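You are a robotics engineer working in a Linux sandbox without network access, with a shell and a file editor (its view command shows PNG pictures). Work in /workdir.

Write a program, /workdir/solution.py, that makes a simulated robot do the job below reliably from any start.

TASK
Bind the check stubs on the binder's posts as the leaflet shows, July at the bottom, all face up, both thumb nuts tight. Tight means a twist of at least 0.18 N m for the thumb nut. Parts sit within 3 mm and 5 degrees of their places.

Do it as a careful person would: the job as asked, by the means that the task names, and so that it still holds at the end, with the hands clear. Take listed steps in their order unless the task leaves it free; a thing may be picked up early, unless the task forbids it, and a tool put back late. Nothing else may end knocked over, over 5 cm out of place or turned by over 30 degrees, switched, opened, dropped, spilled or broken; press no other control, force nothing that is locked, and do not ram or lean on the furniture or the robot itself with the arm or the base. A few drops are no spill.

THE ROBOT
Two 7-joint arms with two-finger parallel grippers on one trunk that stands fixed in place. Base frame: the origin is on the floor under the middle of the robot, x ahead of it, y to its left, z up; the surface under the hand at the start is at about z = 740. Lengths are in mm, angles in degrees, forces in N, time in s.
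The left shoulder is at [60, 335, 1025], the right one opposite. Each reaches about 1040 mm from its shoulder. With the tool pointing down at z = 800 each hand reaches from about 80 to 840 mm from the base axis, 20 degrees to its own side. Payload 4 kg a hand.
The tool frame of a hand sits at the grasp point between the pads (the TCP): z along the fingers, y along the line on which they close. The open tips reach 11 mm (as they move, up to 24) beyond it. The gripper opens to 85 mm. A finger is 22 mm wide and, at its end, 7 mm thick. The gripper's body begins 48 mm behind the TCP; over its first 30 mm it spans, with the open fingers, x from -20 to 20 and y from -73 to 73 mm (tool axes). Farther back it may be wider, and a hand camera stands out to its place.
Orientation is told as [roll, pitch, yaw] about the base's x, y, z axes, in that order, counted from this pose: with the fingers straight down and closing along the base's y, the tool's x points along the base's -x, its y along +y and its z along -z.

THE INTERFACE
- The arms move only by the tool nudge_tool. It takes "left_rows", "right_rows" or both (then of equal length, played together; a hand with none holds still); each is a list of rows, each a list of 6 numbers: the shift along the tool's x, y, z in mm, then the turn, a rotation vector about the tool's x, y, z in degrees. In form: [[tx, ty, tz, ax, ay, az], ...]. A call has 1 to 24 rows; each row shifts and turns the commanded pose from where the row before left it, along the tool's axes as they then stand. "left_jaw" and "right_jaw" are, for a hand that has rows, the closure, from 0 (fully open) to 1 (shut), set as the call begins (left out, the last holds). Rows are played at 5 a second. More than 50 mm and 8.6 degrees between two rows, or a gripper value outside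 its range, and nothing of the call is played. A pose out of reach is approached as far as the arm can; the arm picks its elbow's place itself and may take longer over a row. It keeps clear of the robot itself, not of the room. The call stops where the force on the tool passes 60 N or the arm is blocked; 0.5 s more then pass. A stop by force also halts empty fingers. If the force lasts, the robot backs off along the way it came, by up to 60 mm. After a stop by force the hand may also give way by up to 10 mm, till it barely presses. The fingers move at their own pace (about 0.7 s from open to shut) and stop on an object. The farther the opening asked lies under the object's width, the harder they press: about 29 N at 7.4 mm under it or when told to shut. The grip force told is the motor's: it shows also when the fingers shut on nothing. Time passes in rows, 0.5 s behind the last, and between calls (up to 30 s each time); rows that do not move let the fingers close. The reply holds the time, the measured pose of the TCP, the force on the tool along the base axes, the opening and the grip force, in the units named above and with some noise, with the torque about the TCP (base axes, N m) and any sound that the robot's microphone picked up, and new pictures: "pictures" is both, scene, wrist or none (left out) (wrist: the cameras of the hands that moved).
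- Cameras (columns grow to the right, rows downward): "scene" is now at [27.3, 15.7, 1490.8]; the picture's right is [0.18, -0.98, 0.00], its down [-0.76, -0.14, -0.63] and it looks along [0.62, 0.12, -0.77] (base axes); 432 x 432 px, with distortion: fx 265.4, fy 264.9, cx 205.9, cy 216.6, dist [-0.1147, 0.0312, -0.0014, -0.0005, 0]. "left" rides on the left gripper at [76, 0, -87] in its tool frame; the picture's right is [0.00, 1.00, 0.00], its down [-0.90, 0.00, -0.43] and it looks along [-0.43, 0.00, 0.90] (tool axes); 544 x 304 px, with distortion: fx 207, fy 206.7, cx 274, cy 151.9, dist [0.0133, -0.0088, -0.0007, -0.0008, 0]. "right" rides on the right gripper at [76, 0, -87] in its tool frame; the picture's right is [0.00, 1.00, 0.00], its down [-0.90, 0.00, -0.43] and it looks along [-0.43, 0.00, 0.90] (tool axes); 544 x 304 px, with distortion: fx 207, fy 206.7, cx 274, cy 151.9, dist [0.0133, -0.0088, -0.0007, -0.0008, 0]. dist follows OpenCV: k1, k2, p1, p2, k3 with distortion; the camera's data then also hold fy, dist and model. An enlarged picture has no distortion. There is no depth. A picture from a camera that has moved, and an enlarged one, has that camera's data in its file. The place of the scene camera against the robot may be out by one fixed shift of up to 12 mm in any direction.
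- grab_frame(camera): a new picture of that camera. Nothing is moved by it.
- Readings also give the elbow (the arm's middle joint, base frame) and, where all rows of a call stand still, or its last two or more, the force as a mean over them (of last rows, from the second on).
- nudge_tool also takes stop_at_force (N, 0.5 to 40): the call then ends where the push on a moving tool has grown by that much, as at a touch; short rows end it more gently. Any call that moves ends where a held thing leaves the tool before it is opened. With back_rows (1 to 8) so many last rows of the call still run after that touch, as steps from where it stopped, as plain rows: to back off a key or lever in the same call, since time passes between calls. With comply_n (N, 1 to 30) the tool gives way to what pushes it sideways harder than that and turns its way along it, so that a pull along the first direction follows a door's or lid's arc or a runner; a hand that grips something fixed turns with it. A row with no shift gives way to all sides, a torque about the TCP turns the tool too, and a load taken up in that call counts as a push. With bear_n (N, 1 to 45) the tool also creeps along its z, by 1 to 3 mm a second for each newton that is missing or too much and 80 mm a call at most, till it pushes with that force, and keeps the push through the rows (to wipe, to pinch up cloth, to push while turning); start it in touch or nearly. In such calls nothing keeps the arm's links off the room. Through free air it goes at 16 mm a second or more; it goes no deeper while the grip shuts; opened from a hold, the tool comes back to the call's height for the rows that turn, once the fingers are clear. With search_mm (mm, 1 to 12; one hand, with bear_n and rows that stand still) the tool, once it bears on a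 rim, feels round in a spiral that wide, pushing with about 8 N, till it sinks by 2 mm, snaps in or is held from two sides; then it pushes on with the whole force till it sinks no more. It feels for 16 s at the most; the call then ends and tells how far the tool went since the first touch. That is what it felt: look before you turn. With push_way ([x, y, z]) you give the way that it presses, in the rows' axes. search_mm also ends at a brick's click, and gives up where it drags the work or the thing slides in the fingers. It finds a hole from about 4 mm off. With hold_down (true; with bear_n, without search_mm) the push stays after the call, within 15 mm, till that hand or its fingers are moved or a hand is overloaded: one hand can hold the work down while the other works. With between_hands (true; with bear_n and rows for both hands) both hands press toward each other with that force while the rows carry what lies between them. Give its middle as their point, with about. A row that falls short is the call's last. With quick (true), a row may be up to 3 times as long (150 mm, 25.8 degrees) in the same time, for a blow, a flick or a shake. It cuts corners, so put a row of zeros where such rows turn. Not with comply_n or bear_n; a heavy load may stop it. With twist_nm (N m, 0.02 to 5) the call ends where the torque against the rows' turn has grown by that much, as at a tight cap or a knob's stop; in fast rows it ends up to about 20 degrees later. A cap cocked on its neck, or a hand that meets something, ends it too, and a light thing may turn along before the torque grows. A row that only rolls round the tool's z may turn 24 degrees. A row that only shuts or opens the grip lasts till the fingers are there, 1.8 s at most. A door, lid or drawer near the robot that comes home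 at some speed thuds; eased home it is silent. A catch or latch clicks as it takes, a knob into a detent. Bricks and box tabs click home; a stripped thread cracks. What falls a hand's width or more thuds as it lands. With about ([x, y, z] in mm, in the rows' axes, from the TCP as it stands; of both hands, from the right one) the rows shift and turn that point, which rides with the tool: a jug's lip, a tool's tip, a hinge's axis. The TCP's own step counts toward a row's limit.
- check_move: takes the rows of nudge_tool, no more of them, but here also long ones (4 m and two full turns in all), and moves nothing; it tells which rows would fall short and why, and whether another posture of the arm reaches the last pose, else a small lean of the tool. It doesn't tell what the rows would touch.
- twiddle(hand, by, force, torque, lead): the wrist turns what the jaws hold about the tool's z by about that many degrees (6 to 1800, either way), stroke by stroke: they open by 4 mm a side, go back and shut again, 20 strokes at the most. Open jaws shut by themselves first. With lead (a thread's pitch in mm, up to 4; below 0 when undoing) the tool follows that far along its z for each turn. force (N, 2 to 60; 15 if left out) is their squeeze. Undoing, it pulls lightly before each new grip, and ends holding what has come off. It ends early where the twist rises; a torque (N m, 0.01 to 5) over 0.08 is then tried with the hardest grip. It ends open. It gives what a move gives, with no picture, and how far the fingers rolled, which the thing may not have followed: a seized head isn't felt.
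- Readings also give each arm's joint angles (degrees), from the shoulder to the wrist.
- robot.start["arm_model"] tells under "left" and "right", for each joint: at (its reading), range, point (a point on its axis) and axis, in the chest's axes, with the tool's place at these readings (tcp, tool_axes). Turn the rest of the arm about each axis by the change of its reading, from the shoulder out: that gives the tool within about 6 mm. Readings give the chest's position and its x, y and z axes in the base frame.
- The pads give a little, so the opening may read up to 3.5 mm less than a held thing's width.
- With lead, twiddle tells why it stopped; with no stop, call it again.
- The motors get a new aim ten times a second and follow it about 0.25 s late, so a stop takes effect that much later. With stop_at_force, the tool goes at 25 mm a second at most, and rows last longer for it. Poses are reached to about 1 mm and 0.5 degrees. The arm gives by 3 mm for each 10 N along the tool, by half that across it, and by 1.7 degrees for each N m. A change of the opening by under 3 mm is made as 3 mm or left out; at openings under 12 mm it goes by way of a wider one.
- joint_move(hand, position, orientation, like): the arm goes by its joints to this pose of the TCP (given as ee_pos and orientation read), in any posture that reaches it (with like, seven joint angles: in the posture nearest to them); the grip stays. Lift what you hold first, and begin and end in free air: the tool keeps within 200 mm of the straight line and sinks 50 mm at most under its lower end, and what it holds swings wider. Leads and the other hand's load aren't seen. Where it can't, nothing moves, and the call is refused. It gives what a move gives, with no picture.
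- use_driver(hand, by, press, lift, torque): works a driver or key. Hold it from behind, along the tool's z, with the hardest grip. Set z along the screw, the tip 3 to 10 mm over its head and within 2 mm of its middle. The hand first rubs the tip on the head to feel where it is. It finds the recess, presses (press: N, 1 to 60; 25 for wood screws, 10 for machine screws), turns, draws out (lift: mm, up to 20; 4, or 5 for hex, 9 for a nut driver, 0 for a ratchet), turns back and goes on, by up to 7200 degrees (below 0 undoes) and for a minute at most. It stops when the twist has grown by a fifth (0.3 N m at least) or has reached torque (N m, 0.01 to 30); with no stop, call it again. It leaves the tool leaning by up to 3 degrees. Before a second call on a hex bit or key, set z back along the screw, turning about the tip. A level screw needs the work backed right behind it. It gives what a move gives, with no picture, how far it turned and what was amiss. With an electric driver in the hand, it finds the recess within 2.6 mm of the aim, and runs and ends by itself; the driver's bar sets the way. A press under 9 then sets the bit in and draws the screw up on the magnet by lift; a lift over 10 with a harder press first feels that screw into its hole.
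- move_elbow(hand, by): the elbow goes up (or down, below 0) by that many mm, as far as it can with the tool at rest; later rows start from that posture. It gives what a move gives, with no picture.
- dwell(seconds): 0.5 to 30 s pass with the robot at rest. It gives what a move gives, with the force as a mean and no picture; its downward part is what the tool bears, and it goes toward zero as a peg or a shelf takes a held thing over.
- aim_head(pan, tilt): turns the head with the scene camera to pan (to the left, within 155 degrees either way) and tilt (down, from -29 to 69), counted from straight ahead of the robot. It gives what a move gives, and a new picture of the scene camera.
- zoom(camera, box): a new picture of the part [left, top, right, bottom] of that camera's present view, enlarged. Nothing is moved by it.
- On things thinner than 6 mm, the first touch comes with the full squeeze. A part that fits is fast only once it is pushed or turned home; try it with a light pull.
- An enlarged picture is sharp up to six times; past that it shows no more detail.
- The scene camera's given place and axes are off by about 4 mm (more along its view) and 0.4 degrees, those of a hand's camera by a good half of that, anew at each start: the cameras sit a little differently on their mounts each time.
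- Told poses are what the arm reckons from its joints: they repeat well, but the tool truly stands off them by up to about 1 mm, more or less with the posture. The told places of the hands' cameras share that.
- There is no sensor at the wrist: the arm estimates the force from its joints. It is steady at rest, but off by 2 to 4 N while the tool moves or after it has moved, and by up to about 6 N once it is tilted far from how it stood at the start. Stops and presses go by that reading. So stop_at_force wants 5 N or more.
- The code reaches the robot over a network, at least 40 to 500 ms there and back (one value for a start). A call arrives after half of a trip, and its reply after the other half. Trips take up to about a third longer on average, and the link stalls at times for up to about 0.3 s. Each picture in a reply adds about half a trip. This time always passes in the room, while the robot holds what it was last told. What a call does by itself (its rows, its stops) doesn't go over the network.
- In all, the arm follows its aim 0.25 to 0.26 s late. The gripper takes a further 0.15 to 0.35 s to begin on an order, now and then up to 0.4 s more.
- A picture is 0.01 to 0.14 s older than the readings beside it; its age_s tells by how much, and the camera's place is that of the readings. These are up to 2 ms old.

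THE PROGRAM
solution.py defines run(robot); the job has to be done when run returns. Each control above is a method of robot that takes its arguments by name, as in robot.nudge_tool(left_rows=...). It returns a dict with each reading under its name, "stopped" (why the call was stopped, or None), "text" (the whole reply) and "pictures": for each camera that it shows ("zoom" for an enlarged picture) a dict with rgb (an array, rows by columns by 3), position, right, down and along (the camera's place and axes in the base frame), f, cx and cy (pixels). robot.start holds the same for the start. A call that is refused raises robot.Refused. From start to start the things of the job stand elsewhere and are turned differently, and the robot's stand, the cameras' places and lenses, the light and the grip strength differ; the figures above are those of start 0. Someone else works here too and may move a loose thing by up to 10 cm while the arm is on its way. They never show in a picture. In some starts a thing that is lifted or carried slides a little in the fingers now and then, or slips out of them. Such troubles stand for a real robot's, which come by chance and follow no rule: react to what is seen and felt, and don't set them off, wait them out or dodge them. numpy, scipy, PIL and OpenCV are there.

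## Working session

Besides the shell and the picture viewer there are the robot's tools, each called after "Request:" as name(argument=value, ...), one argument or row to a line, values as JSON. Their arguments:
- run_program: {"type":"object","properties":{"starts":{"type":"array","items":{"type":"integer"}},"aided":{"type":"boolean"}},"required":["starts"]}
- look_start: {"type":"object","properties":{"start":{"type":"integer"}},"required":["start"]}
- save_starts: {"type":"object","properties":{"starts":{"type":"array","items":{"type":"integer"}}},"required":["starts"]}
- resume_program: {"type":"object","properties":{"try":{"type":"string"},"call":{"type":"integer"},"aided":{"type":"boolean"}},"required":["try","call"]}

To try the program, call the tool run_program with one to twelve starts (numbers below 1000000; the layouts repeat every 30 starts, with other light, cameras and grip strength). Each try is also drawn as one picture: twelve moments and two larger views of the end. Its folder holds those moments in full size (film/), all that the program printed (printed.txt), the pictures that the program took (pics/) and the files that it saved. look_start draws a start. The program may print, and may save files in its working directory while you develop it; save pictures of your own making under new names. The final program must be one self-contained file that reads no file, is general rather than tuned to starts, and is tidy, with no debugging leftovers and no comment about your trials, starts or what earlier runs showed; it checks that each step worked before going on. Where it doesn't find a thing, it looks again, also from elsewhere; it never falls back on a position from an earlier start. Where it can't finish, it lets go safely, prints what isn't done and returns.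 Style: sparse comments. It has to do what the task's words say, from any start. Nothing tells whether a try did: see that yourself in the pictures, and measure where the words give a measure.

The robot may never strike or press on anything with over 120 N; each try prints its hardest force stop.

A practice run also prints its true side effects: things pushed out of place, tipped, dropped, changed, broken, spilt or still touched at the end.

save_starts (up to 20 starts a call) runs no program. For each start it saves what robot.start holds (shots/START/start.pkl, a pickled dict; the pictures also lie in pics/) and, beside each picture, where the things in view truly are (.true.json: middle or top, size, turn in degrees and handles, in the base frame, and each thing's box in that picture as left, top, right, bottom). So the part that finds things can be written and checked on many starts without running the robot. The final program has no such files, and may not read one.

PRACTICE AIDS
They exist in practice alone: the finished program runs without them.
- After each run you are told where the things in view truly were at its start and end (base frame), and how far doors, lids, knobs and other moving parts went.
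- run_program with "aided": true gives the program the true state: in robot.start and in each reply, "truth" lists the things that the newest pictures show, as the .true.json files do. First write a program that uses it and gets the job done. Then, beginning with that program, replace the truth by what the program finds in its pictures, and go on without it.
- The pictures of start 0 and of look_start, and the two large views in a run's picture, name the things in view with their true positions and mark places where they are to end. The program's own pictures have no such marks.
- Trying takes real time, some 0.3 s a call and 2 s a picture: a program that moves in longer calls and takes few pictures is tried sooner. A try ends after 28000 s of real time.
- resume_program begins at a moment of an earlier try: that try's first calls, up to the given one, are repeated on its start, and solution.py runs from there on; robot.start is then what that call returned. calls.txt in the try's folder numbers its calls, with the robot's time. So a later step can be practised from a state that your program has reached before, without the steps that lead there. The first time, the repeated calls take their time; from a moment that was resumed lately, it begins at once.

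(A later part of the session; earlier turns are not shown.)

```bash
cd /workdir && cat src/10_geom.py src/20_view.py src/30_things.py
```

```text
"""Binds check stubs, dividers, cover, washers and thumb nuts on a two-post binder."""
from contextlib import suppress
from functools import lru_cache
from itertools import product
from operator import itemgetter

import cv2
import numpy as np
from scipy import ndimage
from scipy.optimize import least_squares, linear_sum_assignment
from scipy.spatial.transform import Rotation

TABLE = 740.0
POST_TOP = TABLE + 100.0
BASE_TOP = TABLE + 7.5
BAR_TOP = TABLE + 12.0
NUT_START = POST_TOP - 7.0
POST_X = 40.0
POSTS = (-POST_X, POST_X)
HOLE_Y = 16.0
ON_EDGE = 58.0
MAROON = (140, 81, 92)
DOWN = np.diag([-1.0, 1.0, -1.0, 1.0])


# ---------------------------------------------------------------- poses (4 x 4, mm and degrees)

def shift(x=0.0, y=0.0, z=0.0):
    pose = np.eye(4)
    pose[:3, 3] = x, y, z
    return pose


def turn(x=0.0, y=0.0, z=0.0):
    pose = np.eye(4)
    pose[:3, :3] = Rotation.from_rotvec([x, y, z], degrees=True).as_matrix()
    return pose


def twist(step):
    return shift(*step[:3]) @ turn(*step[3:])


def untwist(pose):
    return np.r_[pose[:3, 3], Rotation.from_matrix(pose[:3, :3]).as_rotvec(degrees=True)]


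def level(x, y, z, yaw=0.0):
    return shift(x, y, z) @ turn(z=yaw)


def apply(pose, points):
    return np.asarray(points, float) @ pose[:3, :3].T + pose[:3, 3]


def yaw_of(pose):
    return np.degrees(np.arctan2(-pose[0, 1], pose[1, 1]))


def tilt_of(pose):
    return np.degrees(np.arccos(min(1.0, abs(pose[2, 2]))))


def lean_and_yaw(tool):
    """A tool's lean from straight down, as a rotation vector, and its yaw without that lean."""
    x, y, z = tool[:3, 2]
    lean = np.array([y, -x, 0]) / max(np.hypot(x, y), 1e-9) * np.degrees(np.arctan2(np.hypot(x, y), -z))
    return lean, yaw_of(turn(*-lean) @ tool)


def unit(vectors):
    return vectors / np.maximum(np.linalg.norm(vectors, axis=-1, keepdims=True), 1e-9)


def apart(a, b):
    return np.linalg.norm(a[:2, 3] - b[:2, 3])


def closeness(a, b, width=20.0):
    return np.exp(-(apart(a, b) / width) ** 2)


def wrap(angle):
    return (angle + 180.0) % 360.0 - 180.0


inv = np.linalg.inv
first, second = itemgetter(0), itemgetter(1)


# ---------------------------------------------------------------- pictures

def camera_pose(picture):
    pose = shift(*picture["position"])
    axes = np.column_stack([picture["right"], picture["down"], picture["along"]])
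    pose[:3, :3] = Rotation.from_matrix(axes).as_matrix()
    return pose


class View:
    """A picture with its camera; fix corrects the camera's told pose."""

    def __init__(self, picture, fix=np.eye(4)):
        self.picture = picture
        self.told = camera_pose(picture)
        self.pose = self.told @ fix
        self.eye = self.pose[:3, 3]
        self.rgb = np.asarray(picture["rgb"], np.float32)
        self.size = np.array(self.rgb.shape[1::-1])
        self.focal = np.array([picture["f"], picture.get("fy", picture["f"])])
        self.centre = np.array([picture["cx"], picture["cy"]])
        self.dist = np.array(picture.get("dist", np.zeros(5)), float)

    def project(self, points, pose=None):
        local = apply(inv(self.pose if pose is None else pose), points)
        flat = np.clip(local[..., :2] / np.maximum(local[..., 2:], 1.0), -2.0, 2.0)
        x, y = flat[..., 0], flat[..., 1]
        k1, k2, p1, p2, _ = self.dist
        r2 = x * x + y * y
        gain = 1 + k1 * r2 + k2 * r2 * r2
        bent = np.stack([x * gain + 2 * p1 * x * y + p2 * (r2 + 2 * x * x),
                         y * gain + 2 * p2 * x * y + p1 * (r2 + 2 * y * y)], -1)
        return bent * self.focal + self.centre

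    def intrinsics(self):
        (fx, fy), (cx, cy) = self.focal, self.centre
        return np.array([[fx, 0, cx], [0, fy, cy], [0, 0, 1]])

    def matrix(self):
        return self.intrinsics() @ self.told[:3, :3].T

    def inside(self, pixels):
        return np.all((pixels >= 1) & (pixels <= self.size - 2), -1)

    def sample(self, pixels):
        maps = pixels.astype(np.float32)
        return cv2.remap(self.rgb, maps[..., 0], maps[..., 1], cv2.INTER_CUBIC,
                         borderMode=cv2.BORDER_REPLICATE)

    def patch(self, frame, half, res):
        """The plane z = 0 of frame seen from straight above, and where it lies in the picture."""
        nx, ny = np.ceil(np.broadcast_to(half, 2) / res).astype(int)
        x, y = np.meshgrid(np.arange(-nx, nx + 1) * res, np.arange(-ny, ny + 1) * res)
        pixels = self.project(apply(frame, np.stack([x, y, 0 * x], -1)))
        return self.sample(pixels), self.inside(pixels)

    def cast(self, frame, points):
        """Where points given in frame appear on its plane z = 0."""
        eye = apply(inv(frame), self.eye)
        return (eye + (points - eye) * eye[2] / (eye[2] - points[..., 2:]))[..., :2]

    def grain(self, point):
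        """Millimetres per pixel at a point."""
        return np.linalg.norm(point - self.eye) / self.focal[0]


# An outline is an array of short segments: (n, 2 ends, xyz).

def line(a, b, step=1.0):
    count = max(2, int(np.linalg.norm(np.subtract(a, b)) / step))
    points = np.linspace(a, b, count + 1)
    return np.stack([points[:-1], points[1:]], 1)


def circle(radius, centre=(0, 0, 0), count=48, start=0.0, end=360.0):
    angle = np.radians(np.linspace(start, end, count + 1))
    points = radius * np.stack([np.cos(angle), np.sin(angle), 0 * angle], -1) + centre
    return np.stack([points[:-1], points[1:]], 1)


def polygon(corners, step=2.0):
    corners = [(x, y, 0.0) for x, y in corners]
    return np.concatenate([line(a, b, step) for a, b in zip(corners, corners[1:] + corners[:1])])


def rectangle(half_x, half_y, step=2.0):
    return polygon([(-half_x, -half_y), (half_x, -half_y), (half_x, half_y), (-half_x, half_y)], step)


def tone(rgb):
    return np.log(np.maximum(rgb, 0) + 30.0)


def detail(image):
    """The fine contrast at each point of a grey picture."""
    return np.abs(cv2.GaussianBlur(image, (0, 0), 1.2) - cv2.GaussianBlur(image, (0, 0), 5))


def edge_field(image, seen, blur=1.0, floor=0.03):
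    """Edge directions as doubled angles, with a strength that saturates."""
    smooth = cv2.GaussianBlur(tone(image), (0, 0), blur)
    gx, gy = np.gradient(smooth, axis=1), np.gradient(smooth, axis=0)
    xx, yy, xy = (gx * gx).sum(2), (gy * gy).sum(2), (gx * gy).sum(2)
    strength = np.sqrt(xx + yy) + 1e-6
    gain = seen / (strength * (strength + floor))
    return np.dstack([(xx - yy) * gain, 2 * xy * gain]).astype(np.float32)


def stencil(segments, res, half):
    middle, along = segments.mean(1) / res + half, segments[:, 1] - segments[:, 0]
    angle = 2 * np.arctan2(along[:, 0], -along[:, 1])
    value = np.stack([np.cos(angle), np.sin(angle)], -1) / len(segments)
    kernel = np.zeros((2 * half + 2, 2 * half + 2, 2), np.float32)
    base, part = np.floor(middle).astype(int), middle % 1
    for dx, dy in ((0, 0), (0, 1), (1, 0), (1, 1)):
        weight = np.abs(1 - dx - part[:, 0]) * np.abs(1 - dy - part[:, 1])
        np.add.at(kernel, (base[:, 1] + dy, base[:, 0] + dx), value * weight[:, None])
    return kernel[:-1, :-1]


def match_map(view, frame, outline, reach, res, turns):
    """How well the outline fits at each turn and shift within the plane of frame."""
    shapes = [view.cast(frame, apply(turn(z=angle), outline)) for angle in turns]
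    half = int(max(np.abs(shape).max() for shape in shapes) / res) + 2
    steps = np.ceil(np.broadcast_to(reach, 2) / res)
    image, seen = view.patch(frame, (steps + half - 0.5) * res, res)
    field = edge_field(image, seen)
    return np.stack([cv2.matchTemplate(field, stencil(shape, res, half), cv2.TM_CCORR)
                     for shape in shapes])


def peak_shift(index, shape, res):
    return shift(*((np.array(index[::-1]) - (np.array(shape[::-1]) - 1) / 2) * res))


def search(view, pose, outline, reach, res, turns=(0.0,)):
    """The best match of an outline that is slid and turned level from the pose, with its score."""
    frame = level(*pose[:3, 3], yaw_of(pose))
    tilt = inv(frame) @ pose
    outline = apply(tilt, outline)
    if np.abs(view.cast(frame, outline)).max() > 3 * np.abs(outline).max() + 20:
        return pose, 0.0
    scores = match_map(view, frame, outline, reach, res, turns)
    k, *index = np.unravel_index(scores.argmax(), scores.shape)
    return frame @ peak_shift(index, scores.shape[1:], res) @ turn(z=turns[k]) @ tilt, scores.max()


def candidates(view, frame, outline, reach, res, turns, spacing, count):
    """The best separate matches of a flat outline, as (pose, score)."""
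    scores = match_map(view, frame, outline, reach, res, turns)
    best, angle = scores.max(0), scores.argmax(0)
    tops = np.argwhere(best == ndimage.maximum_filter(best, 2 * int(spacing / res) + 1))
    tops = tops[np.argsort(-best[tuple(tops.T)])[:count]]
    return [(frame @ peak_shift(top, best.shape, res) @ turn(z=turns[angle[tuple(top)]]), best[tuple(top)])
            for top in tops]


def colour_at(view, pose, points):
    pixels = view.project(apply(pose, points))
    return np.median(view.sample(pixels[None])[0], 0)


def colour_gap(a, b):
    """How unlike two colours are, whatever the exposure."""
    a, b = np.clip(a, 0, 255), np.clip(b, 0, 255)
    ratio = np.log((a + 10.0) / (b + 10.0)) - 0.3 * np.log((270.0 - a) / (270.0 - b))
    return np.sqrt(3) * ratio.std(-1) + 0.15 * np.abs(ratio.mean(-1))


def edge_hits(view, pose, outline, span):
    """For each segment: its middle, its normal in the picture and the best edge near it."""
    middle = outline.mean(1)
    world = apply(pose, middle)
    ends = view.project(apply(pose, outline))
    along = ends[:, 1] - ends[:, 0]
    normal = unit(along[:, ::-1] * [1, -1])
    grain = np.linalg.norm(world - view.eye, axis=1) / view.focal[0]
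    pixel = view.project(world)
    reach = max(span / grain.mean(), 1.5)
    steps = np.arange(-int(2 * reach) - 4, int(2 * reach) + 5) * 0.5
    profile = sum(tone(view.sample((pixel + k * along)[:, None] + steps[:, None] * normal[:, None]))
                  for k in (-0.4, -0.2, 0.0, 0.2, 0.4)) / 5
    slope = np.linalg.norm(ndimage.gaussian_filter1d(profile, 1.6, axis=1, order=1), axis=2) * 2
    crest = np.zeros_like(slope, bool)
    crest[:, 2:-2] = (slope[:, 2:-2] >= slope[:, 1:-3]) & (slope[:, 2:-2] > slope[:, 3:-1])
    merit = crest * slope / (slope + 0.04) * np.exp(-0.5 * (steps / reach) ** 2)
    best = np.clip(merit.argmax(1), 1, len(steps) - 2)
    a, b, c = (slope[np.arange(len(best)), best + k] for k in (-1, 0, 1))
    offset = steps[best] + 0.25 * np.clip((a - c) / np.minimum(a - 2 * b + c, -1e-9), -1, 1)
    weight = view.inside(pixel) * (merit.max(1) > 0) * b * b / (b * b + 0.02 ** 2)
    return middle, normal, pixel + offset[:, None] * normal, weight, grain


def edge_errors(view, pose, hits, camera=None):
    middle, normal, target, _, grain = hits
    return ((view.project(apply(pose, middle), camera) - target) * normal).sum(1) * grain


SLIDE = (5, 5, 0, 0, 0, 0)
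FLAT = (5, 5, 0, 0, 0, 5)


def fit(sights, pose, slack, spans):
    """Fits a pose to the edges in (view, outline) pairs; slack is its leeway per axis.

    Returns the pose and the share of the outlines that lies on edges."""
    slack = np.array(slack, float)
    free = np.flatnonzero(slack)
    step = np.zeros(6)
    for span in spans:
        hits = [edge_hits(view, pose @ twist(step), outline, span) for view, outline in sights]
        weight = np.concatenate([hit[3] for hit in hits])
        scale = np.maximum(span / 3, 0.5 * np.concatenate([hit[4] for hit in hits]))

        def errors(trial):
            return np.concatenate([edge_errors(view, pose @ twist(trial), hit)
                                   for (view, _), hit in zip(sights, hits)]) / scale

        slopes = np.column_stack([errors(step + 0.01 * np.eye(6)[k]) for k in free])
        error = errors(step)
        slopes = (slopes - error[:, None]) / 0.01
        change = np.zeros(len(free))
        for _ in range(6):
            trust = weight / (1 + (error + slopes @ change) ** 2) ** 2
            normal = slopes.T @ (trust[:, None] * slopes) + np.diag(slack[free] ** -2)
            change = -np.linalg.solve(normal, slopes.T @ (trust * error) + step[free] / slack[free] ** 2)
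        step[free] += change
    return pose @ twist(step), float(np.mean(weight * (np.abs(errors(step)) < 2)))


def crossing(sights):
    """The point nearest to the lines of sight in (view, pose) pairs."""
    rays = [pose[:3, 3] - view.eye for view, pose in sights]
    across = [np.eye(3) - np.outer(ray, ray) / (ray @ ray) for ray in rays]
    return np.linalg.solve(sum(across), sum(a @ view.eye for a, (view, _) in zip(across, sights)))


def enlarge(robot, camera, pixels, size):
    """A picture of a camera, enlarged to the given pixels."""
    low, high = pixels.min(0), pixels.max(0)
    half = size / 2 * np.clip(((high - low) / size).max(), 1 / 6, 1.0)
    middle = np.clip((low + high) / 2, half, size - half)
    box = np.round(np.r_[middle - half, middle + half]).astype(int)
    return robot.zoom(camera=camera, box=box.tolist())["pictures"]["zoom"]


def exposure(whole, piece):
    """The gain that gives an enlarged picture the colours of the whole one."""
    pixels = np.mgrid[8:piece.size[0]:16, 8:piece.size[1]:16].T
    rays = np.dstack([pixels, np.ones(pixels.shape[:2])]) @ inv(piece.matrix()).T
    there = whole.sample(whole.project(piece.eye + 1000 * rays, whole.told))
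    return np.median((there + 5) / (piece.sample(pixels) + 5), (0, 1))


def panorama(robot, camera, whole, points, focal):
    """One picture of a region at the given focal length, joined from enlarged ones."""
    power = focal / whole.focal[0]
    tile = whole.size / power
    pixels = np.clip(whole.project(points), 0, whole.size)
    low = np.minimum(pixels.min(0), whole.size - tile)
    high = np.maximum(pixels.max(0), low + tile)
    size = ((high - low) * power).astype(int)
    cx, cy = (whole.centre - low) * power
    joined = dict(whole.picture, rgb=np.zeros((size[1], size[0], 3), np.uint8), dist=np.zeros(5),
                  f=focal, fy=focal, cx=cx, cy=cy)
    counts = np.ceil((high - low) / (0.93 * tile) - 0.08).astype(int)
    for y in np.linspace(low[1], high[1] - tile[1], counts[1]):
        for x in np.linspace(low[0], high[0] - tile[0], counts[0]):
            piece = View(enlarge(robot, camera, np.array([[x, y], [x, y] + tile]), whole.size))
            warp = View(joined).matrix() @ inv(piece.matrix())
            cover = cv2.warpPerspective(np.ones(piece.size[::-1], np.float32), warp, size) > 0.999
            rgb = cv2.warpPerspective(piece.rgb, warp, size)[cover]
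            joined["rgb"][cover] = np.clip(rgb * exposure(whole, piece), 0, 255)
    return joined


# ---------------------------------------------------------------- the things

def grid(half_x, half_y, step):
    x, y = np.meshgrid(np.arange(-half_x, half_x + 0.1, step), np.arange(-half_y, half_y + 0.1, step))
    return np.column_stack([x.ravel(), y.ravel(), 0 * x.ravel()])


def corners(pose, half, margin=0.0):
    x, y = np.add(half, margin)
    return apply(pose, [(-x, -y, 0), (x, -y, 0), (x, y, 0), (-x, y, 0)])


class Sheet:
    """A flat part. Its frame is the middle of its face, with the holes toward +y."""

    def __init__(self, name, colour, thick, half=(62.5, 27.0), tab=0):
        self.name, self.colour, self.thick, self.half = name, colour, thick, half
        self.width, self.thin = 2 * half[1], thick < 5
        self.holes = np.concatenate([circle(3.75, (x, HOLE_Y, 0), 32) for x in (-POST_X, POST_X)])
        border = rectangle(*half)
        x, y, _ = border.mean(1).T
        self.border = border[(x < half[0] - 0.1) | (y * tab <= 0)]
        self.outline = np.concatenate([self.border, self.holes])
        self.flanks = np.concatenate([border[np.abs(y) > half[1] - 0.1], self.holes])
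        rim = rectangle(half[0] + 12 * abs(tab), half[1], 4)[:, 0]
        self.box = np.concatenate([rim, rim - (0, 0, thick)])
        self.face = grid(56, 22, 4)
        self.margins = [grid(50, 1, 2) + (0, k * (half[1] - 3.5), 0) for k in (-1, 1)]
        self.margins += [grid(2, 18, 2) + (x, 0, 0) for x in (-57, 57)]
        self.depth = min(8.0, thick + 4.0)
        self.leeway = 6.5 if self.thin else 5.5
        self.squeeze = self.width - (4 if self.thin else 8)
        self.res = 1.0
        self.gape = self.width + 11
        self.slack = (5, 5, 8, 5, 5, 5)
        self.fair = self.good = 1.35
        self.tint = self.home = None

    def edges(self, view, pose):
        return self.outline

    def ways_to_lie(self, view, guess):
        """Poses that it may have near the guess: the level ones, then the tilted ones."""
        flat = resting(self, guess)
        yield flat + [guess]
        yield [pose for pose in find_slanted(view, self) if apart(pose, guess) < 70][:4]
        yield [shift(z=np.abs(np.sin(np.radians([pitch, roll]))) @ self.half) @ pose @ turn(roll, pitch)
               for pose in flat[::2] for roll in (0, -12, 12, -25, 25, -40, 40, -57, 57)
               for pitch in (0, -8, 8, -17, 17, -28, 28, -40, 40) if np.hypot(roll, pitch) < 60]


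class Base:
    """The binder's back, with the silver strip that bears the posts."""
    name, colour, half = "binder", MAROON, (68.5, 33.0)
    border = rectangle(*half)
    outline = np.concatenate([border, line((-67, 6, 0), (67, 6, 0), 2)])
    face = grid(60, 12, 4) - (0, 15, 0)


class Ring:
    """A washer or a nut, of tiers (radius, top, bottom). Its frame is the middle of its upper face."""

    def __init__(self, name, colour, *tiers):
        radius, self.thick = tiers[0][0], -tiers[-1][2]
        self.name, self.colour, self.tiers, self.half = name, colour, tiers, (radius, radius)
        self.width, self.thin = 2 * radius, False
        self.holes = circle(3.3, count=32)
        self.border = circle(radius, count=48)
        self.outline = self.flanks = np.concatenate([self.border, self.holes])
        self.face = circle(0.65 * radius)[:, 0]
        self.margins = [self.face]
        self.depth = min(self.thick + 1.0, 12.5)
        self.leeway = self.depth - 2.5
        self.squeeze = 0.0
        self.res = 0.35
        self.gape = self.width + 11
        self.slack = (5, 5, 8, 6, 6, 0)
        self.fair, self.good = (1.4, 1.6) if len(tiers) == 1 else (1.1, 1.5)
        self.tint = colour

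    def edges(self, view, pose):
        """The edges that the camera sees."""
        toward = unit(apply(inv(pose), view.eye))
        side = unit(np.cross(toward, (0, 0, 1)))
        pieces = [self.holes, self.holes - (0, 0, self.thick)] if abs(toward[2]) > 0.3 else []
        for radius, top, bottom in self.tiers:
            pieces += [circle(radius, (0, 0, z)) for z in (top, bottom)]
            pieces += [line(k * side + (0, 0, top), k * side + (0, 0, bottom), 1.5) for k in (-radius, radius)]
        edges = np.concatenate(pieces)
        x, y, z = (edges.mean(1) + np.arange(0.5, 28, 0.5)[:, None, None] * toward).T
        hidden = np.any([(np.hypot(x, y) < radius - 0.15)
                         & (z < top - 0.1) & (z > bottom + 0.1) for radius, top, bottom in self.tiers], (0, 2))
        return edges[~hidden & (np.abs(unit(edges[:, 1] - edges[:, 0]) @ toward) < 0.9)]

    def ways_to_lie(self, view, guess):
        """Poses that it may have near the guess: the level ones, then the tilted ones."""
        flat, middle = resting(self, guess), shift(z=-self.thick / 2)
        sided = len(self.tiers) > 1
        yield flat + [other_side(self, pose) for pose in flat if sided] + [guess]
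        yield [flat[1] @ middle @ turn(z=bearing) @ turn(x=tilt) @ inv(middle)
               for tilt in (20, 35, 50, 70, 90) + (110, 130, 145, 160) * sided
               for bearing in range(0, 360, 10 if tilt == 90 else 20)]


def resting(part, guess):
    """Level poses at the heights that a part near the guess may have."""
    low = guess[2, 3] < TABLE + 45
    floors = TABLE + np.array([0, 6, 12, 23]) if low else guess[2, 3] - part.thick + np.array([-10, 0, 10, -20])
    return [level(*guess[:2, 3], floor + part.thick, yaw_of(guess)) for floor in floors]


def other_side(part, pose):
    return pose @ shift(z=-part.thick) @ turn(y=180)


def upper_side(part, pose):
    """The pose of the side that is turned up."""
    on_edge = isinstance(part, Ring) and tilt_of(pose) > ON_EDGE
    return other_side(part, pose) if pose[2, 2] < 0 and not on_edge else pose


def make_sheets():
    return [Sheet("July stubs", (230, 160, 200), 11),
            Sheet("August stubs", (235, 224, 120), 11),
            Sheet("September stubs", (131, 207, 158), 11),
            Sheet("third quarter divider", (80, 88, 104), 2, tab=-1),
            Sheet("October stubs", (240, 176, 107), 11),
            Sheet("November stubs", (114, 183, 240), 11),
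            Sheet("December stubs", (185, 151, 235), 11),
            Sheet("fourth quarter divider", (241, 245, 248), 2, tab=1),
            Sheet("cover", MAROON, 4, (63.5, 28.0))]


def make_rings():
    return ([Ring("washer", (150, 150, 160), (10.5, 0, -6)) for _ in range(2)],
            [Ring("thumb nut", (130, 90, 20), (13, 0, -9), (8, -9, -14)) for _ in range(2)])


def post_outline(view, tip):
    """The flat tip of a post, its chamfer and the flanks of its thread, in the tip's frame."""
    eye = apply(inv(tip), view.eye)
    slant = np.hypot(eye[0], eye[1]) / eye[2]
    arc = np.degrees(np.arcsin(min(1.0, 0.5 / max(slant, 0.01))))
    count = int(arc / 8) + 1
    pieces = [circle(2.0, count=40), circle(3.0, (0, 0, -2), count, 90, 90 + arc),
              circle(3.0, (0, 0, -2), count, 270 - arc, 270)]
    pieces += [line((0, side, -2), (0, side, -12), 0.3 / np.clip(slant, 0.05, 0.8)) for side in (-3, 3)]
    return apply(turn(z=np.degrees(np.arctan2(eye[1], eye[0]))), np.concatenate(pieces))


def find_tip(view, tip, reach):
    res = max(0.12, 0.8 * view.grain(tip[:3, 3]))
    tip, _ = search(view, tip, post_outline(view, tip), reach, res)
    return fit([(view, post_outline(view, tip))], tip, SLIDE, (0.4, 0.25, 0.2))
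```

```bash
cd /workdir && cat src/35_survey.py src/40_hand.py
```

```text
# ---------------------------------------------------------------- finding things on the table

AREA = level(590, 0, TABLE)
AREA_HALF = (380, 620)
GLARE = 235
LEAFLET = np.array([(-210, 0, 0), (210, 0, 0), (210, 134, 265), (-210, 134, 265)], float)
REGION = [(x, y, TABLE) for x in (190, 1000) for y in (-640, 0, 640)] + [(1000, 0, 1000)]


def find_leaflet(view):
    """The middle of the leaning board's foot, with +y toward its back."""
    outline = np.concatenate([line(a, b, 25) for a, b in zip(LEAFLET, np.roll(LEAFLET, -1, 0))])
    small = cv2.resize(view.rgb, None, fx=0.25, fy=0.25, interpolation=cv2.INTER_AREA)
    field = edge_field(small, 1.0, floor=0.1)
    places = grid(230, 330, 7) + (750, 0, TABLE)
    best = (-1.0, None)
    for yaw in range(-120, -59, 2):
        ends = view.project(apply(turn(z=yaw), outline) + places[:, None, None])
        along = ends[:, :, 1] - ends[:, :, 0]
        angle = 2 * np.arctan2(along[..., 0], -along[..., 1])
        at = (ends.mean(2) / 4 - 0.375).astype(np.float32)
        value = cv2.remap(field, at[..., 0], at[..., 1], cv2.INTER_LINEAR)
        score = (value[..., 0] * np.cos(angle) + value[..., 1] * np.sin(angle)).mean(1)
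        best = max(best, (score.max(), level(*places[score.argmax()], yaw)), key=first)
    return best[1]


def behind_leaflet(view, leaflet, points):
    """Which points of the room the board hides."""
    board, pixels = view.project(apply(leaflet, LEAFLET)), view.project(points)
    sides = np.array([(pixels - a) @ [a[1] - b[1], b[0] - a[0]] for a, b in zip(board, np.roll(board, -1, 0))])
    return (sides > 0).all(0) | (sides < 0).all(0)


def leaflet_gap(leaflet, points):
    """At least how far points are from the leaflet's stand."""
    x, y, z = apply(inv(leaflet), points).T
    return np.max([np.abs(x) - 215, z - 272, 0.41 * z - 0.91 * y, 0.97 * (y - 200) + 0.25 * z], 0)


class Stack:
    """What is on the binder: the top layer, the height of its face and the uppermost ring on each post."""

    def __init__(self, top=Base, height=BASE_TOP, rings=()):
        self.top, self.height, self.rings = top, height, dict(rings)
        self.posts = np.concatenate([circle(3.0, (x, 0, z), 6)[:, 0] for x in POSTS
                                     for z in np.arange(0, height - POST_TOP, -4)])

    def level_of(self, part):
        """The height of a part's face once it is put on."""
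        return part.thick + (NUT_START if part.name == "thumb nut" else self.height)

    def plus(self, part, post):
        if post is None:
            return Stack(part, self.level_of(part))
        return Stack(self.top, self.height, {**self.rings, post: part})

    def gap(self, points):
        """At least how far points in the binder's frame are from the stack and the posts."""
        x, y, z = points.T
        posts = np.maximum(np.hypot(np.abs(x) - POST_X, y) - (13 if self.rings else 3), z - 7)
        pile = np.max([np.abs(x) - 70, np.abs(y + HOLE_Y) - 33, z + POST_TOP - self.height], 0)
        return np.minimum(posts, pile)

    def top_edges(self):
        """The top layer's edges, less those that rings may hide."""
        edges = self.top.outline
        for post in self.rings:
            edges = edges[np.linalg.norm(edges[:, 0] - (post, HOLE_Y, 0), axis=1) > 20]
        return edges

    def outline(self):
        """The top layer with the posts or rings over it, in the frame of its face."""
        pieces = [self.top_edges()]
        for x in POSTS:
            if x in self.rings:
                height = min(self.level_of(self.rings[x]), POST_TOP + 2) - self.height
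                pieces.append(self.rings[x].border + (x, HOLE_Y, height))
            else:
                pieces += [line((x + dx, HOLE_Y + dy, 5), (x + dx, HOLE_Y + dy, POST_TOP - self.height), 8)
                           for dx, dy in ((2.5, 0), (-2.5, 0), (0, 2.5), (0, -2.5))]
        return np.concatenate(pieces)

    def to_face(self):
        """From the binder's frame, midway between the posts' tips, to the top layer's."""
        return shift(0, -HOLE_Y, self.height - POST_TOP)


def find_binder(view, leaflet, stack):
    """The binder's frame, or None."""
    top, best = stack.top, (None, 0.3)
    for pose, _ in candidates(view, shift(z=stack.height - TABLE) @ AREA, top.border, AREA_HALF, 2.5,
                              np.arange(0, 180, 4), 30, 30):
        for guess in (pose, pose @ turn(z=180)):
            gap = colour_gap(colour_at(view, guess, top.face), top.colour)
            if gap < 0.45 and not behind_leaflet(view, leaflet, guess[:3, 3]):
                guess, score = search(view, guess, stack.outline(), 10, 1.25, np.arange(-6, 7, 1.5))
                best = max(best, (guess @ inv(stack.to_face()), score - 0.5 * gap), key=second)
    note(None, "binder", *best, view=view)  # DBG
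    return best[0]


def find_sheets(view, sheets, is_free):
    """For each sheet, the rectangle that suits its colour, if there is one."""
    found = []
    for pose, score in candidates(view, shift(z=18) @ AREA, sheets[0].border, AREA_HALF, 2.5,
                                  np.arange(0, 180, 4), 20, 60):
        if score > 0.25 and is_free(pose):
            pose = max(pose, pose @ turn(z=180), key=lambda way: search(view, way, sheets[0].holes, 4, 1.0)[1])
            found.append((pose, score, colour_at(view, pose, sheets[0].face)))
    cost = np.ones((len(sheets), len(found) + len(sheets)))
    for i, sheet in enumerate(sheets):
        for j, (pose, score, colour) in enumerate(found):
            cost[i, j] = 2.0 * colour_gap(colour, sheet.colour) + 1.5 * max(0.0, 0.7 - score)
    return [found[j][0] if j < len(found) else None for j in linear_sum_assignment(cost)[1]]


def find_patches(view, leaflet, part):
    """Patches of a part's colour and size, the likeliest first."""
    sheet = isinstance(part, Sheet)
    res, size = (2.5, 6000) if sheet else (1.25, 3.3 * part.half[0] ** 2)
    points = apply(shift(z=18) @ AREA, grid(*AREA_HALF, res)).reshape(int(2 * AREA_HALF[1] / res) + 1, -1, 3)
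    pixels = view.project(points)
    gap = colour_gap(view.sample(pixels), part.tint) / (2.5 if is_brass(part.tint) and not sheet else 1.0)
    gap += ~view.inside(pixels) | behind_leaflet(view, leaflet, points)
    found = []
    for limit in (0.1, 0.15, 0.21):
        labels, _ = ndimage.label(ndimage.binary_opening(ndimage.binary_closing(gap < limit), iterations=2))
        shares = np.bincount(labels.ravel()) * res ** 2 / size
        for label in np.flatnonzero((shares > 0.2) & (shares < 1.9)):
            middle, (length, width), yaw = cv2.minAreaRect(points[labels == label][:, :2].astype(np.float32))
            if max(length, width) < 2 * part.half[0] + 35:
                pose = level(*middle, TABLE + 18, yaw + 90 * (length < width))
                found.append((limit + 0.3 * abs(shares[label] - 1), pose))
    return distinct(pose for _, pose in sorted(found, key=first))


def plain_patches(view, colour):
    """The four corners of each large patch of a colour that no edge crosses."""
    smooth = cv2.GaussianBlur(tone(view.rgb), (0, 0), 0.8)
    slope, gap = np.linalg.norm(np.gradient(smooth, axis=(0, 1)), axis=(0, 3)), colour_gap(view.rgb, colour)
    for limit, steep in ((0.2, 0.1), (0.35, 0.06), (0.5, 0.04), (0.5, 0.1)):
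        labels, _ = ndimage.label((gap < limit) & (slope < steep))
        sizes = np.bincount(labels.ravel())
        for label in 1 + np.argsort(-sizes[1:])[:12]:
            if sizes[label] > 400:
                outer = cv2.convexHull(np.float32(np.argwhere(ndimage.binary_dilation(labels == label))[:, ::-1]))
                if len(outer) > 4:
                    yield cv2.approxPolyN(outer, 4).reshape(-1, 2)[::-1]


def find_slanted(view, sheet):
    """Poses of a sheet in any attitude, from the corners of its face, the likeliest first."""
    found = []
    for quad in plain_patches(view, sheet.colour):
        for k in range(2):
            _, spins, places, errors = cv2.solvePnPGeneric(corners(np.eye(4), sheet.half), np.roll(quad, k, 0),
                                                           view.intrinsics(), view.dist, flags=cv2.SOLVEPNP_IPPE)
            for spin, place, error in zip(spins, places, errors):
                pose = view.pose @ twist(np.r_[place.ravel(), np.degrees(spin.ravel())])
                if abs(pose[2, 3] - TABLE - 50) < 110 and error[0] * view.grain(pose[:3, 3]) < 12:
                    pose, quality = fit([(view, sheet.border)], pose, (15, 15, 30, 15, 15, 10), (8, 5, 3, 2, 1))
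                    low = apply(pose, sheet.box)[:, 2].min() - TABLE
                    if quality > 0.7 and -30 < low < 110 and is_measurable(view, sheet, pose):
                        found.append((quality - min(0.2, abs(low) / 200), pose))
    return [upper_side(sheet, pose) for _, pose in sorted(found, key=first, reverse=True)]


def distinct(poses):
    kept = []
    for pose in poses:
        if all(apart(pose, other) > 20 for other in kept):
            kept.append(pose)
    return kept


def is_brass(colour):
    red, green, blue = np.moveaxis(colour, -1, 0)
    return (blue < 0.5 * red) & (0.5 * red < green) & (green < red)


def find_rings(view, ring, plane, reach):
    """Circles that may be such a ring lying on the plane, as (pose, score), the likeliest first."""
    found = []
    for pose, score in candidates(view, plane @ shift(z=ring.thick), ring.outline, reach, 1.0, (0,), 8, 80):
        colour = colour_at(view, pose, ring.face)
        if score > 0.45 and (is_brass(colour) == is_brass(ring.colour) or colour[0] > GLARE):
            found.append((pose, score))
    return found


# ---------------------------------------------------------------- measuring a part from close by

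def flatten(pose, limit):
    if tilt_of(pose) >= limit:
        return pose
    return level(*pose[:3, 3], yaw_of(pose)) @ (DOWN if pose[2, 2] < 0 else np.eye(4))


def best_match(view, poses, outline, reach, res, turns=(0.0,)):
    return max((search(view, pose, outline, reach, res, turns) for pose in poses), key=second)


def footprint(view, part, pose, half, res):
    """The picture around a part from above, what is seen of it, and each point's distance from the part."""
    plane = level(*apply(pose, (0, 0, -part.thick / 2)))
    image, seen = view.patch(plane, half * res, res)
    rims = view.cast(plane, apply(inv(plane) @ pose, part.edges(view, pose)[:, 0]))
    if isinstance(part, Sheet):
        rims = view.cast(plane, apply(inv(plane) @ pose, part.box))
    outside = cv2.fillConvexPoly(np.ones(seen.shape, np.uint8), cv2.convexHull(np.int32(rims / res + half + 0.5)), 0)
    return image, seen, ndimage.distance_transform_edt(outside) * res


def is_printed(view, pose):
    """Whether a sheet shows its printed face."""
    return np.percentile(detail(tone(view.patch(pose @ shift(0, -6), (36, 9), 0.3)[0]).mean(2)), 90) > 0.06


def shows_hub(view, nut, pose):
    """Whether a nut that lies flat has its hub turned up."""
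    disc = pose if pose[2, 2] > 0 else pose @ shift(z=nut.tiers[0][2])
    radius = np.hypot(*np.mgrid[-48:49, -48:49]) / 4
    return np.percentile(detail(tone(view.patch(disc, 12, 0.25)[0][..., 0]))[np.abs(radius - 8) < 2], 90) > 0.062


def looks_like(view, ring, pose):
    """Whether the thing at pose has the ring's metal and, if on edge, its two ends."""
    image, _, distance = footprint(view, ring, pose, 50, 0.5)
    inside, around = (is_brass(image[part]).mean() for part in (distance == 0, (distance > 2) & (distance < 8)))
    note(None, "looks", inside, around)  # DBG
    if is_brass(ring.colour):
        return tilt_of(pose) < ON_EDGE or inside > 0.3 + 2 * around
    edges = ring.edges(view, pose)
    walls = edges[np.abs(edges[:, 1, 2] - edges[:, 0, 2]) > 0.1]
    if tilt_of(pose) < ON_EDGE or len(walls) < 2:
        return inside < 0.3
    ends = [search(view, pose, end, 0.8, ring.res)[1] for end in np.array_split(walls, 2)]
    note(None, "ends", ends)  # DBG
    return inside < 0.3 and min(ends) > 0.4 and sum(ends) > 1.2


def is_measurable(view, part, pose):
    """A sheet seen edge on would match any line."""
    return isinstance(part, Ring) or abs(unit(view.eye - pose[:3, 3]) @ pose[:3, 2]) > 0.3


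def refine(views, part, guess):
    """Fits a part to one or two views; returns the merit and the pose."""
    sheet = isinstance(part, Sheet)
    poses, turns = ((guess, guess @ turn(z=180)), (-1.5, 0, 1.5)) if sheet else ((guess,), (0,))
    sights = []
    for view in views:
        reach = 4 if view is views[-1] else 12
        sights.append((view, best_match(view, poses, part.edges(view, guess), reach, part.res, turns)[0]))
    start = pose = sights[-1][1]
    if len(views) > 1 and not sheet:
        start = pose = shift(*crossing(sights) - pose[:3, 3]) @ pose
    for spans in ((4, 3, 2) if sheet else (2, 1), (1, 0.6)):
        pose, quality = fit([(view, part.edges(view, pose)) for view in views], pose, part.slack, spans)
    if abs(pose[2, 3] - start[2, 3]) > 15 or not is_measurable(views[-1], part, pose):
        return 0.0, pose
    if not sheet and not any(looks_like(view, part, pose) for view in views):
        return 0.0, pose
    flat_nut = part.name == "thumb nut" and tilt_of(pose) < 25
    if flat_nut and len(views) > 1 and shows_hub(views[-1], part, pose) == (pose[2, 2] > 0):
        return 0.0, pose
    return quality + np.mean([search(view, pose, part.edges(view, pose), 1, part.res)[1] for view in views]), pose


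def locate(views, part, guess, reach):
    """The pose of a part near the guess, or None."""
    view, turns = views[-1], np.r_[-12:13:3, 168:193:3] if isinstance(part, Sheet) else (0,)
    merit, pose = 0.0, None
    for poses in part.ways_to_lie(view, guess):
        rough = [search(view, way, part.edges(view, way), reach, 1.6 * part.res, turns) for way in poses
                 if is_measurable(view, part, way)]
        fits = [refine(views, part, way) for way, _ in sorted(rough, key=second)[-6:]]
        merit, pose = max(fits + [(merit, pose)], key=first)
        note(None, "locate", merit, pose, pose[2, 2])  # DBG
        if merit > part.good:
            break
    return pose if merit > part.fair - 0.2 * (isinstance(part, Sheet) and len(views) > 1) else None


def find_clutter(view, part, pose, others):
    """A function that tells how close points around a part are to other things, from 0 to 1.

    It goes by the edges in the picture and by the corners of the things known to lie about."""
    half, res = 320, 0.5
    middle = apply(pose, (0, 0, -part.thick / 2))
    image, seen, distance = footprint(view, part, pose, half, res)
    smooth = cv2.GaussianBlur(tone(image + 120), (0, 0), 1.5)
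    labels, _ = ndimage.label(seen & (np.linalg.norm(np.gradient(smooth, axis=(0, 1)), axis=(0, 3)) > 0.037))
    taken = np.uint8((labels > 0) & (np.bincount(labels.ravel())[labels] > 25))
    for other in others:
        cv2.fillConvexPoly(taken, np.int32((other - middle)[:, :2] / res + half), 1)
    taken[distance < 3], taken[0, 0] = 0, 1
    nearness = np.clip(1 - ndimage.distance_transform_edt(taken == 0) * res / 3, 0, 1)
    find_clutter.map = nearness, image  # DBG

    def at(points):
        return ndimage.map_coordinates(nearness, np.moveaxis(points - middle, -1, 0)[1::-1] / res + half, order=1)

    return at


def hindrance(nearness):
    """The cost of fingertips among clutter; one corner that lands on something stops them."""
    return 2 * nearness.mean() + 2 * np.sort(nearness)[-len(nearness) // 16:].mean()
# ---------------------------------------------------------------- the hands

STILL = [0.0] * 6
FULL = 85.0
PARK_JOINTS = [-55, 9, -46, 93, 7, 80, 97]
ARM = (275.0, 727.0)
WRIST = (0, 0, -309.5)


def tip_reach(opening):
    """How far the fingertips stand beyond the TCP."""
    return np.sqrt(57.15 ** 2 - (opening / 2 - 5.1) ** 2) - 32.5


@lru_cache
def profile(opening):
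    """Cross-sections of the wrist and the gripper: z, half depth and half width."""
    jaw = opening / 2
    return np.array([(-230, 65, 65), (-170, 60, 60), (-100, 40, 55), (-75, 20, min(jaw + 50, 73)),
                     (-50, 20, min(jaw + 42, 73)), (-25, 16, jaw + 30), (0, 11, jaw + 11), (22, 11, jaw + 7)])


@lru_cache
def hull(opening):
    """Points on the outside of the gripper, its camera and the wrist."""
    camera = [(78, -80, 22, 24), (78, -110, 28, 24), (25, -135, 70, 45)]
    sections = [(0, *section) for section in profile(opening)] + camera
    points = np.concatenate([rectangle(half_x, half_y, 7)[:, 0] + (x, 0, z) for x, z, half_x, half_y in sections])
    return points[(points[:, 2] < -30) | (np.abs(points[:, 1]) >= opening / 2)]


def hull_gap(opening, points):
    """At least how far points in the tool's frame are from the gripper and its camera."""
    x, y, z = points.T
    heights, depths, widths = profile(opening).T
    gripper = np.max([np.abs(x) - np.interp(z, heights, depths), np.abs(y) - np.interp(z, heights, widths),
                      z - heights[-1], np.minimum(opening / 2 - np.abs(y), z + 30)], 0)
    return np.minimum(gripper, np.max([np.abs(x - 70) - 36, np.abs(y) - 24, z + 80], 0))


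def fingertips(opening):
    """Points on the fingers' ends and a little way up, with a margin."""
    tip = grid(12, 4.5, 1.5) + (0, opening / 2 + 3.5, tip_reach(opening))
    tips = np.r_[tip, tip * (1, -1, 1)]
    return np.r_[tips, tips - (0, 0, 8)]


class Hand:
    def __init__(self, robot, readings, name):
        self.robot, self.readings, self.name = robot, readings, name
        self.side = 1 if name == "left" else -1
        self.shoulder = shift(60, 335 * self.side, 1025)
        self.rest = level(380, 440 * self.side, 1080, 90 * self.side) @ DOWN
        self.lens = View(robot.start["pictures"][name])
        self.mount = inv(self.pose) @ self.lens.told
        self.fix = np.eye(4)
        self.aim = self.pose
        self.hold = np.eye(4)
        self.stuck = False

    def read(self, key):
        return self.readings[f"{self.name}_{key}"]

    @property
    def pose(self):
        pose = shift(*self.read("ee_pos"))
        pose[:3, :3] = Rotation.from_euler("xyz", self.read("orientation"), degrees=True).as_matrix()
        return pose @ DOWN

    @property
    def load(self):
        """The pose of the part in the jaws."""
        return self.pose @ self.hold

    def call(self, control, **arguments):
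        reply = getattr(self.robot, control)(**arguments)
        self.readings.update(reply)
        return reply

    def play(self, rows, opening=None, **options):
        """Plays rows; returns why they were stopped, if they were."""
        if opening is not None:
            options[f"{self.name}_jaw"] = float(np.clip(1 - opening / FULL, 0, 1))
        for start in range(0, len(rows), 24):
            batch = [[float(v) for v in row] for row in rows[start:start + 24]]
            stopped = self.call("nudge_tool", **{f"{self.name}_rows": batch}, **options)["stopped"]
            for row in batch:
                self.aim = self.aim @ twist(row)
            miss = untwist(inv(self.aim) @ self.pose)
            if not stopped and (np.linalg.norm(miss[:3]) > 20 or np.linalg.norm(miss[3:]) > 6):
                stopped, self.stuck = "the arm fell short", True
                note(self, "SHORT", self.aim, miss, text=True)  # DBG
            if stopped:
                self.aim = self.pose
                return stopped
        return None

    def azimuth(self, pose):
        dx, dy = pose[:2, 3] - self.shoulder[:2, 3]
        return np.degrees(np.arctan2(dy, dx)) * self.side

    def winding(self, pose):
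        """The tool's yaw against the arm's plane; the wrist allows about 10 to 345."""
        return (self.side * lean_and_yaw(pose)[1] - self.azimuth(pose)) % 360

    def upright(self, x, y, z, winding):
        return level(x, y, z, self.side * (winding + self.azimuth(shift(x, y)))) @ DOWN

    def stretch(self, pose):
        return np.linalg.norm(apply(pose, WRIST) - self.shoulder[:3, 3])

    def reaches(self, pose):
        return ARM[0] <= self.stretch(pose) <= ARM[1]

    def leaned(self, pose, pivot=None):
        """The pose, leant toward the shoulder or away from it as far as the arm's length asks."""
        pivot = shift(*(pose if pivot is None else pivot)[:3, 3]) @ turn(z=self.side * self.azimuth(pose))
        for angle in np.arange(0, 60, 0.5) * np.sign(np.mean(ARM) - self.stretch(pose)):
            leaning = pivot @ turn(y=angle) @ inv(pivot) @ pose
            if self.reaches(leaning):
                break
        return leaning

    def path(self, start, goal, speed):
        (lean, yaw), (last_lean, last_yaw) = lean_and_yaw(start), lean_and_yaw(goal)
        spin = wrap(last_yaw - yaw)
        if abs(spin) > 25:
            wound = self.winding(goal) + self.azimuth(goal) - self.winding(start) - self.azimuth(start)
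            spin += 360 * round((self.side * wound - spin) / 360)
        way = goal[:3, 3] - start[:3, 3]
        count = int(max(np.linalg.norm(way) / (speed / 5), np.hypot(spin, np.linalg.norm(last_lean - lean)) / 8)) + 1
        return [shift(*start[:3, 3] + way * share) @ turn(*lean + (last_lean - lean) * share)
                @ turn(z=yaw + spin * share) @ DOWN for share in np.arange(1, count + 1) / count]

    def rows(self, goals, speed):
        poses = [self.aim]
        for goal in goals:
            poses += self.path(poses[-1], goal, speed)
        return [untwist(inv(a) @ b) for a, b in zip(poses, poses[1:])]

    def move(self, *goals, speed=200.0, opening=None, **options):
        stopped = self.play(self.rows(goals, speed) + [STILL] * 2, opening, **options)
        miss = untwist(inv(self.aim) @ self.pose)
        if np.abs(miss).max() > 3.5 or stopped and not options: note(self, "missed", goals[-1], self.winding(goals[-1]), miss, text=True)  # DBG
        self.aim = self.aim @ twist(miss * (1.0 if np.linalg.norm(miss[:3]) > 1.0 else 0.5))
        return stopped

    def roll(self, by, step, opening=None, **options):
        count = int(abs(by) / step) + 1
        return self.play([[0, 0, 0, 0, 0, by / count]] * count, opening, **options)

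    def raised(self, pose, height):
        return self.leaned(shift(z=max(0.0, height - pose[2, 3])) @ pose)

    def set_jaws(self, opening):
        self.play([STILL] * 5, opening)
        if self.read("gripper_force") < 3 and abs(self.read("opening") - opening) > 3:
            self.play([STILL] * 10)

    def home(self):
        self.call("joint_move", hand=self.name, position=self.rest[:3, 3].tolist(),
                  orientation=[0, 0, 90 * self.side], like=PARK_JOINTS)
        self.aim, self.stuck = self.rest, False

    def holds(self, part):
        return self.read("gripper_force") > 3 and abs(self.read("opening") - part.width + 1) < 4

    def look(self, points=None):
        """A picture, enlarged to the given points of the room."""
        if points is None:
            return View(self.robot.grab_frame(camera=self.name)["pictures"][self.name], self.fix)
        pixels = self.lens.project(points, self.pose @ self.mount @ self.fix)
        return View(enlarge(self.robot, self.name, pixels, self.lens.size), self.fix)
```

```bash
cd /workdir && cat sh.py | head -30; cat inject.py; python3 sh.py 044_start40 560 1530 | cut -c1-220 | head -120
```

```text
import sys,re,glob
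d=f'/workdir/runs/{sys.argv[1]}'; t0,t1=float(sys.argv[2]),float(sys.argv[3]); t=0; out=[]
for l in open(d+'/log.txt'):
    m=re.match(r'\s*([\d.]+) (\S+) ?(.*)',l)
    if not m: continue
    if float(m[1])>0: t=float(m[1])
    if not t0<=t<=t1: continue
    k,r=m[2],m[3]; v=re.search(r' v0?(\d+)',l); v=v[1] if v else ''
    nums=lambda s:[float(x) for x in re.findall(r'-?\d+\.?\d*',s)]
    g=[nums(x) for x in re.findall(r'\[([^\[\]]*)\]',r)]
    P=lambda a:' '.join('%.0f'%x for x in a)
    if k=='far' and not g: out.append('f'+v+'-')
    elif k=='survey': out.append('S'+v)
    elif k=='near': out.append(f'n{v}['+(P(g[0]) if g else '')+']')
    elif k=='down': out.append('down%.1f'%nums(r)[0])
    elif k=='shut': out.append('shut%.1f'%nums(r)[0])
    elif k=='drag': out.append(f"{'PUSH' if '10.00 ' in r.split(']')[-1] else 'RUB'}{v}[{P(g[1][:2])}]"+('' if 'True' in r else 'notclear'))
    elif k=='slid': out.append('short%.1f'%nums(r)[0]+('STOP' if 'stopped' in r else ''))
    elif k=='TROUBLE': out.append('T['+(P(g[0]) if g else '')+']\n%.0f'%t)
    elif k in('INJECT','RESULT'): out.append(k+' '+r.strip())
    elif k=='PRINT' and not re.search('blocked|no room|injected|no grip',r): out.append('"'+re.sub(r'Trying again: |the |third quarter |fourth quarter ','',r)[:40].strip()+'"')
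    elif k in('handed','set','press','low','SHORT'): out.append(k)
print(' '.join(out))
"""dev only: drop parts on purpose"""
import core, numpy as np, zlib, builtins
from core import *
def arm(robot,plan,tighten=False):
    """plan(rng, part) -> list of mishaps"""
    rng=np.random.default_rng(zlib.crc32(repr(robot.start['left_ee_pos']).encode()+robot.start['pictures']['scene']['rgb'][:9].tobytes()))
    deliver,mount=Job.deliver,Job.mount
    st={'todo':[],'job':None}
    core.print=lambda *a: core.note(st['job'],'PRINT',*a)
    if not tighten: Job.tighten=lambda s,p:None
    core.TRIES=500
    def report(self,part,how):
        if st['did']: core.note(self,'RESULT',how,part.name[:6],st['did'],int(self.hands[0].readings['t']-st['t0']),'s',st['n'],'troubles')
        st['did']=None
    def my_print(*a):
        core.note(st['job'],'PRINT',*a); st['n']=st.get('n',0)+1
        if st['n']>24 and a[0].startswith('Trying'): raise Trouble('too many tries')
    core.print=my_print
    def my_mount(self,part,post=None):
        st.update(job=self,todo=list(plan(rng,part)),did=None,n=0,t0=self.hands[0].readings['t'])
        try:
            mount(self,part,post); report(self,part,'ok')
        except Trouble as t:
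            st['did']=st['did'] or 'none'; report(self,part,'FAILED'); core.note(self,'GAVEUP',truth=part,scene=True); builtins.print('GAVE UP',part.name,t); st['n']=0
            raise
    def my_deliver(self,hand,part,post):
        if not st['todo']: return deliver(self,hand,part,post)
        report(self,part,'ok')
        kind=st['did']=st['todo'].pop(0); st.update(n=-1,t0=self.hands[0].readings['t'])
        core.note(self,'INJECT',part.name,kind)
        if kind=='binder':
            a=rng.choice([0,3.14])+rng.uniform(-.4,.4); r=rng.uniform(20,70)
            self.binder=shift(r*np.cos(a),r*np.sin(a))@self.binder@turn(z=rng.uniform(-20,20))
            return deliver(self,hand,part,post)
        seat=self.seat(hand,part,post); sheet=isinstance(part,Sheet)
        tool=shift(z=32)@self.binder@seat@inv(hand.hold)
        goal=hand.leaned(shift(*self.binder[:3,1]*-45*sheet)@tool@shift(-35))
        def drop(rows=None):
            hand.play([STILL]*3 if rows is None else rows,part.width+7); hand.play([STILL]*3,part.squeeze)
        if kind=='flip':
            hand=self.turn_over(hand,part); self.set_down(hand,part)
        elif kind=='edge':
            hand.hold=hand.hold@shift(z=-7)@turn(z=-yaw_of(hand.hold))@turn(y=0)@shift(z=7)
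            home=self.sheets[int(rng.integers(9))].home
            self.travel(hand,hand.upright(*home[:2,3],830,180))
            t=hand.upright(*home[:2,3],762,180)@turn(y=-68*rng.choice([1]))@shift(z=-18)
            s=t if t[2,0]>0 else hand.upright(*home[:2,3],762,180)@turn(y=68)@shift(z=-18)
            hand.move(shift(z=40)@s); hand.move(s,speed=20,stop_at_force=6); drop()
        elif kind=='late':
            start=hand.aim; d=apart(goal,start); u=np.r_[unit(goal[:2,3]-start[:2,3]),0]
            stop=shift(*-u*min(d,rng.uniform(60,190)))@goal
            self.carry(hand,stop)
            drop(hand.rows([hand.leaned(shift(*u*min(110,apart(goal,stop)))@hand.aim)],200))
        elif kind=='way':
            start=hand.aim; share=rng.uniform(0.1,1.0)
            stop=shift(*(goal[:2,3]-start[:2,3])*(share-1))@goal
            if apart(stop,self.face())>BERTH: stop=shift(z=LOW-stop[2,3])@stop
            step=np.r_[unit(goal[:2,3]-start[:2,3]),0]*min(60,apart(goal,stop))
            self.carry(hand,stop)
            drop(hand.rows([hand.leaned(shift(*step)@hand.aim)],100))
        elif kind=='near':
            a=rng.uniform(0,6.28); r=rng.uniform(45,95)
            self.carry(hand,shift(*self.face()[:2,3]+r*np.array([np.cos(a),np.sin(a)])-goal[:2,3])@goal); drop()
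        elif kind=='sight':
            self.carry(hand,goal); drop()
        elif kind=='beside':
            off=rng.choice([-1,1])*(37+part.half[1])
            p=self.face()@shift(rng.uniform(-30,30),off)
            self.carry(hand,shift(*p[:2,3]-(tool@hand.hold)[:2,3],-20)@tool); drop()
        raise Trouble('injected')
    Job.deliver,Job.mount=my_deliver,my_mount
shut54.0 low RESULT ok Septem near 256 s 0 troubles n95[502 189 753 -92 0] down-1.0 shut54.0 INJECT third quarter divider near T[454 33 745 -80 9]
622 S99 n101[517 -186 753 -92 2] down-2.1 shut54.0 low RESULT ok third  near 72 s 0 troubles n109[515 342 764 -94 0] down-1.9 shut54.0 INJECT October stubs near T[611 8 745 -78 0]
726 S113 n115[611 6 750 -78 7] RUB116[24 5] short-1.9 T[642 16 745 -76 0]
790 n121[643 16 750 -77 1] down-1.2 shut54.0 low RESULT ok Octobe near 131 s 1 troubles n129[417 -335 763 -94 0] down-0.8 shut54.0 INJECT November stubs late T[466 -134 757 -77 7]
887 S134 n136[467 -134 762 -77 7] down0.4 shut54.0 low press RESULT ok Novemb late 99 s 0 troubles n148[411 196 763 -98 0] down-1.1 shut54.0 INJECT December stubs sight T[420 10 748 -78 175]
1016 S152 n154[421 7 754 102 5] down-1.5 shut54.0 handed set n157[419 -182 763 84 1] down-1.0 shut54.0 "stopped in row 15 (right hand): held thi" T[425 -154 757 -9 8]
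1117 S161 n163[426 -154 762 -10 9] down-0.5 shut54.0 low RESULT ok Decemb sight 175 s 1 troubles f171- S172 f174- S175 S176 f177- S178 f179- S180 f181- S182 f183- "divider is not to be seen" T[522 -12 782 -77 0]
1360 S187 f189- S190 S191 f192- S193 f194- S195 f196- S197 f198- "divider is not to be seen" T[522 -12 782 -77 0]
1522 RESULT FAILED fourth none 345 s 2 troubles "Stopped: divider is not to be seen" "Not done: putting on divider" "Not done: putting on cover" "Not done: putting on washer" "Not done: putting on washer" "Not done: putt
```

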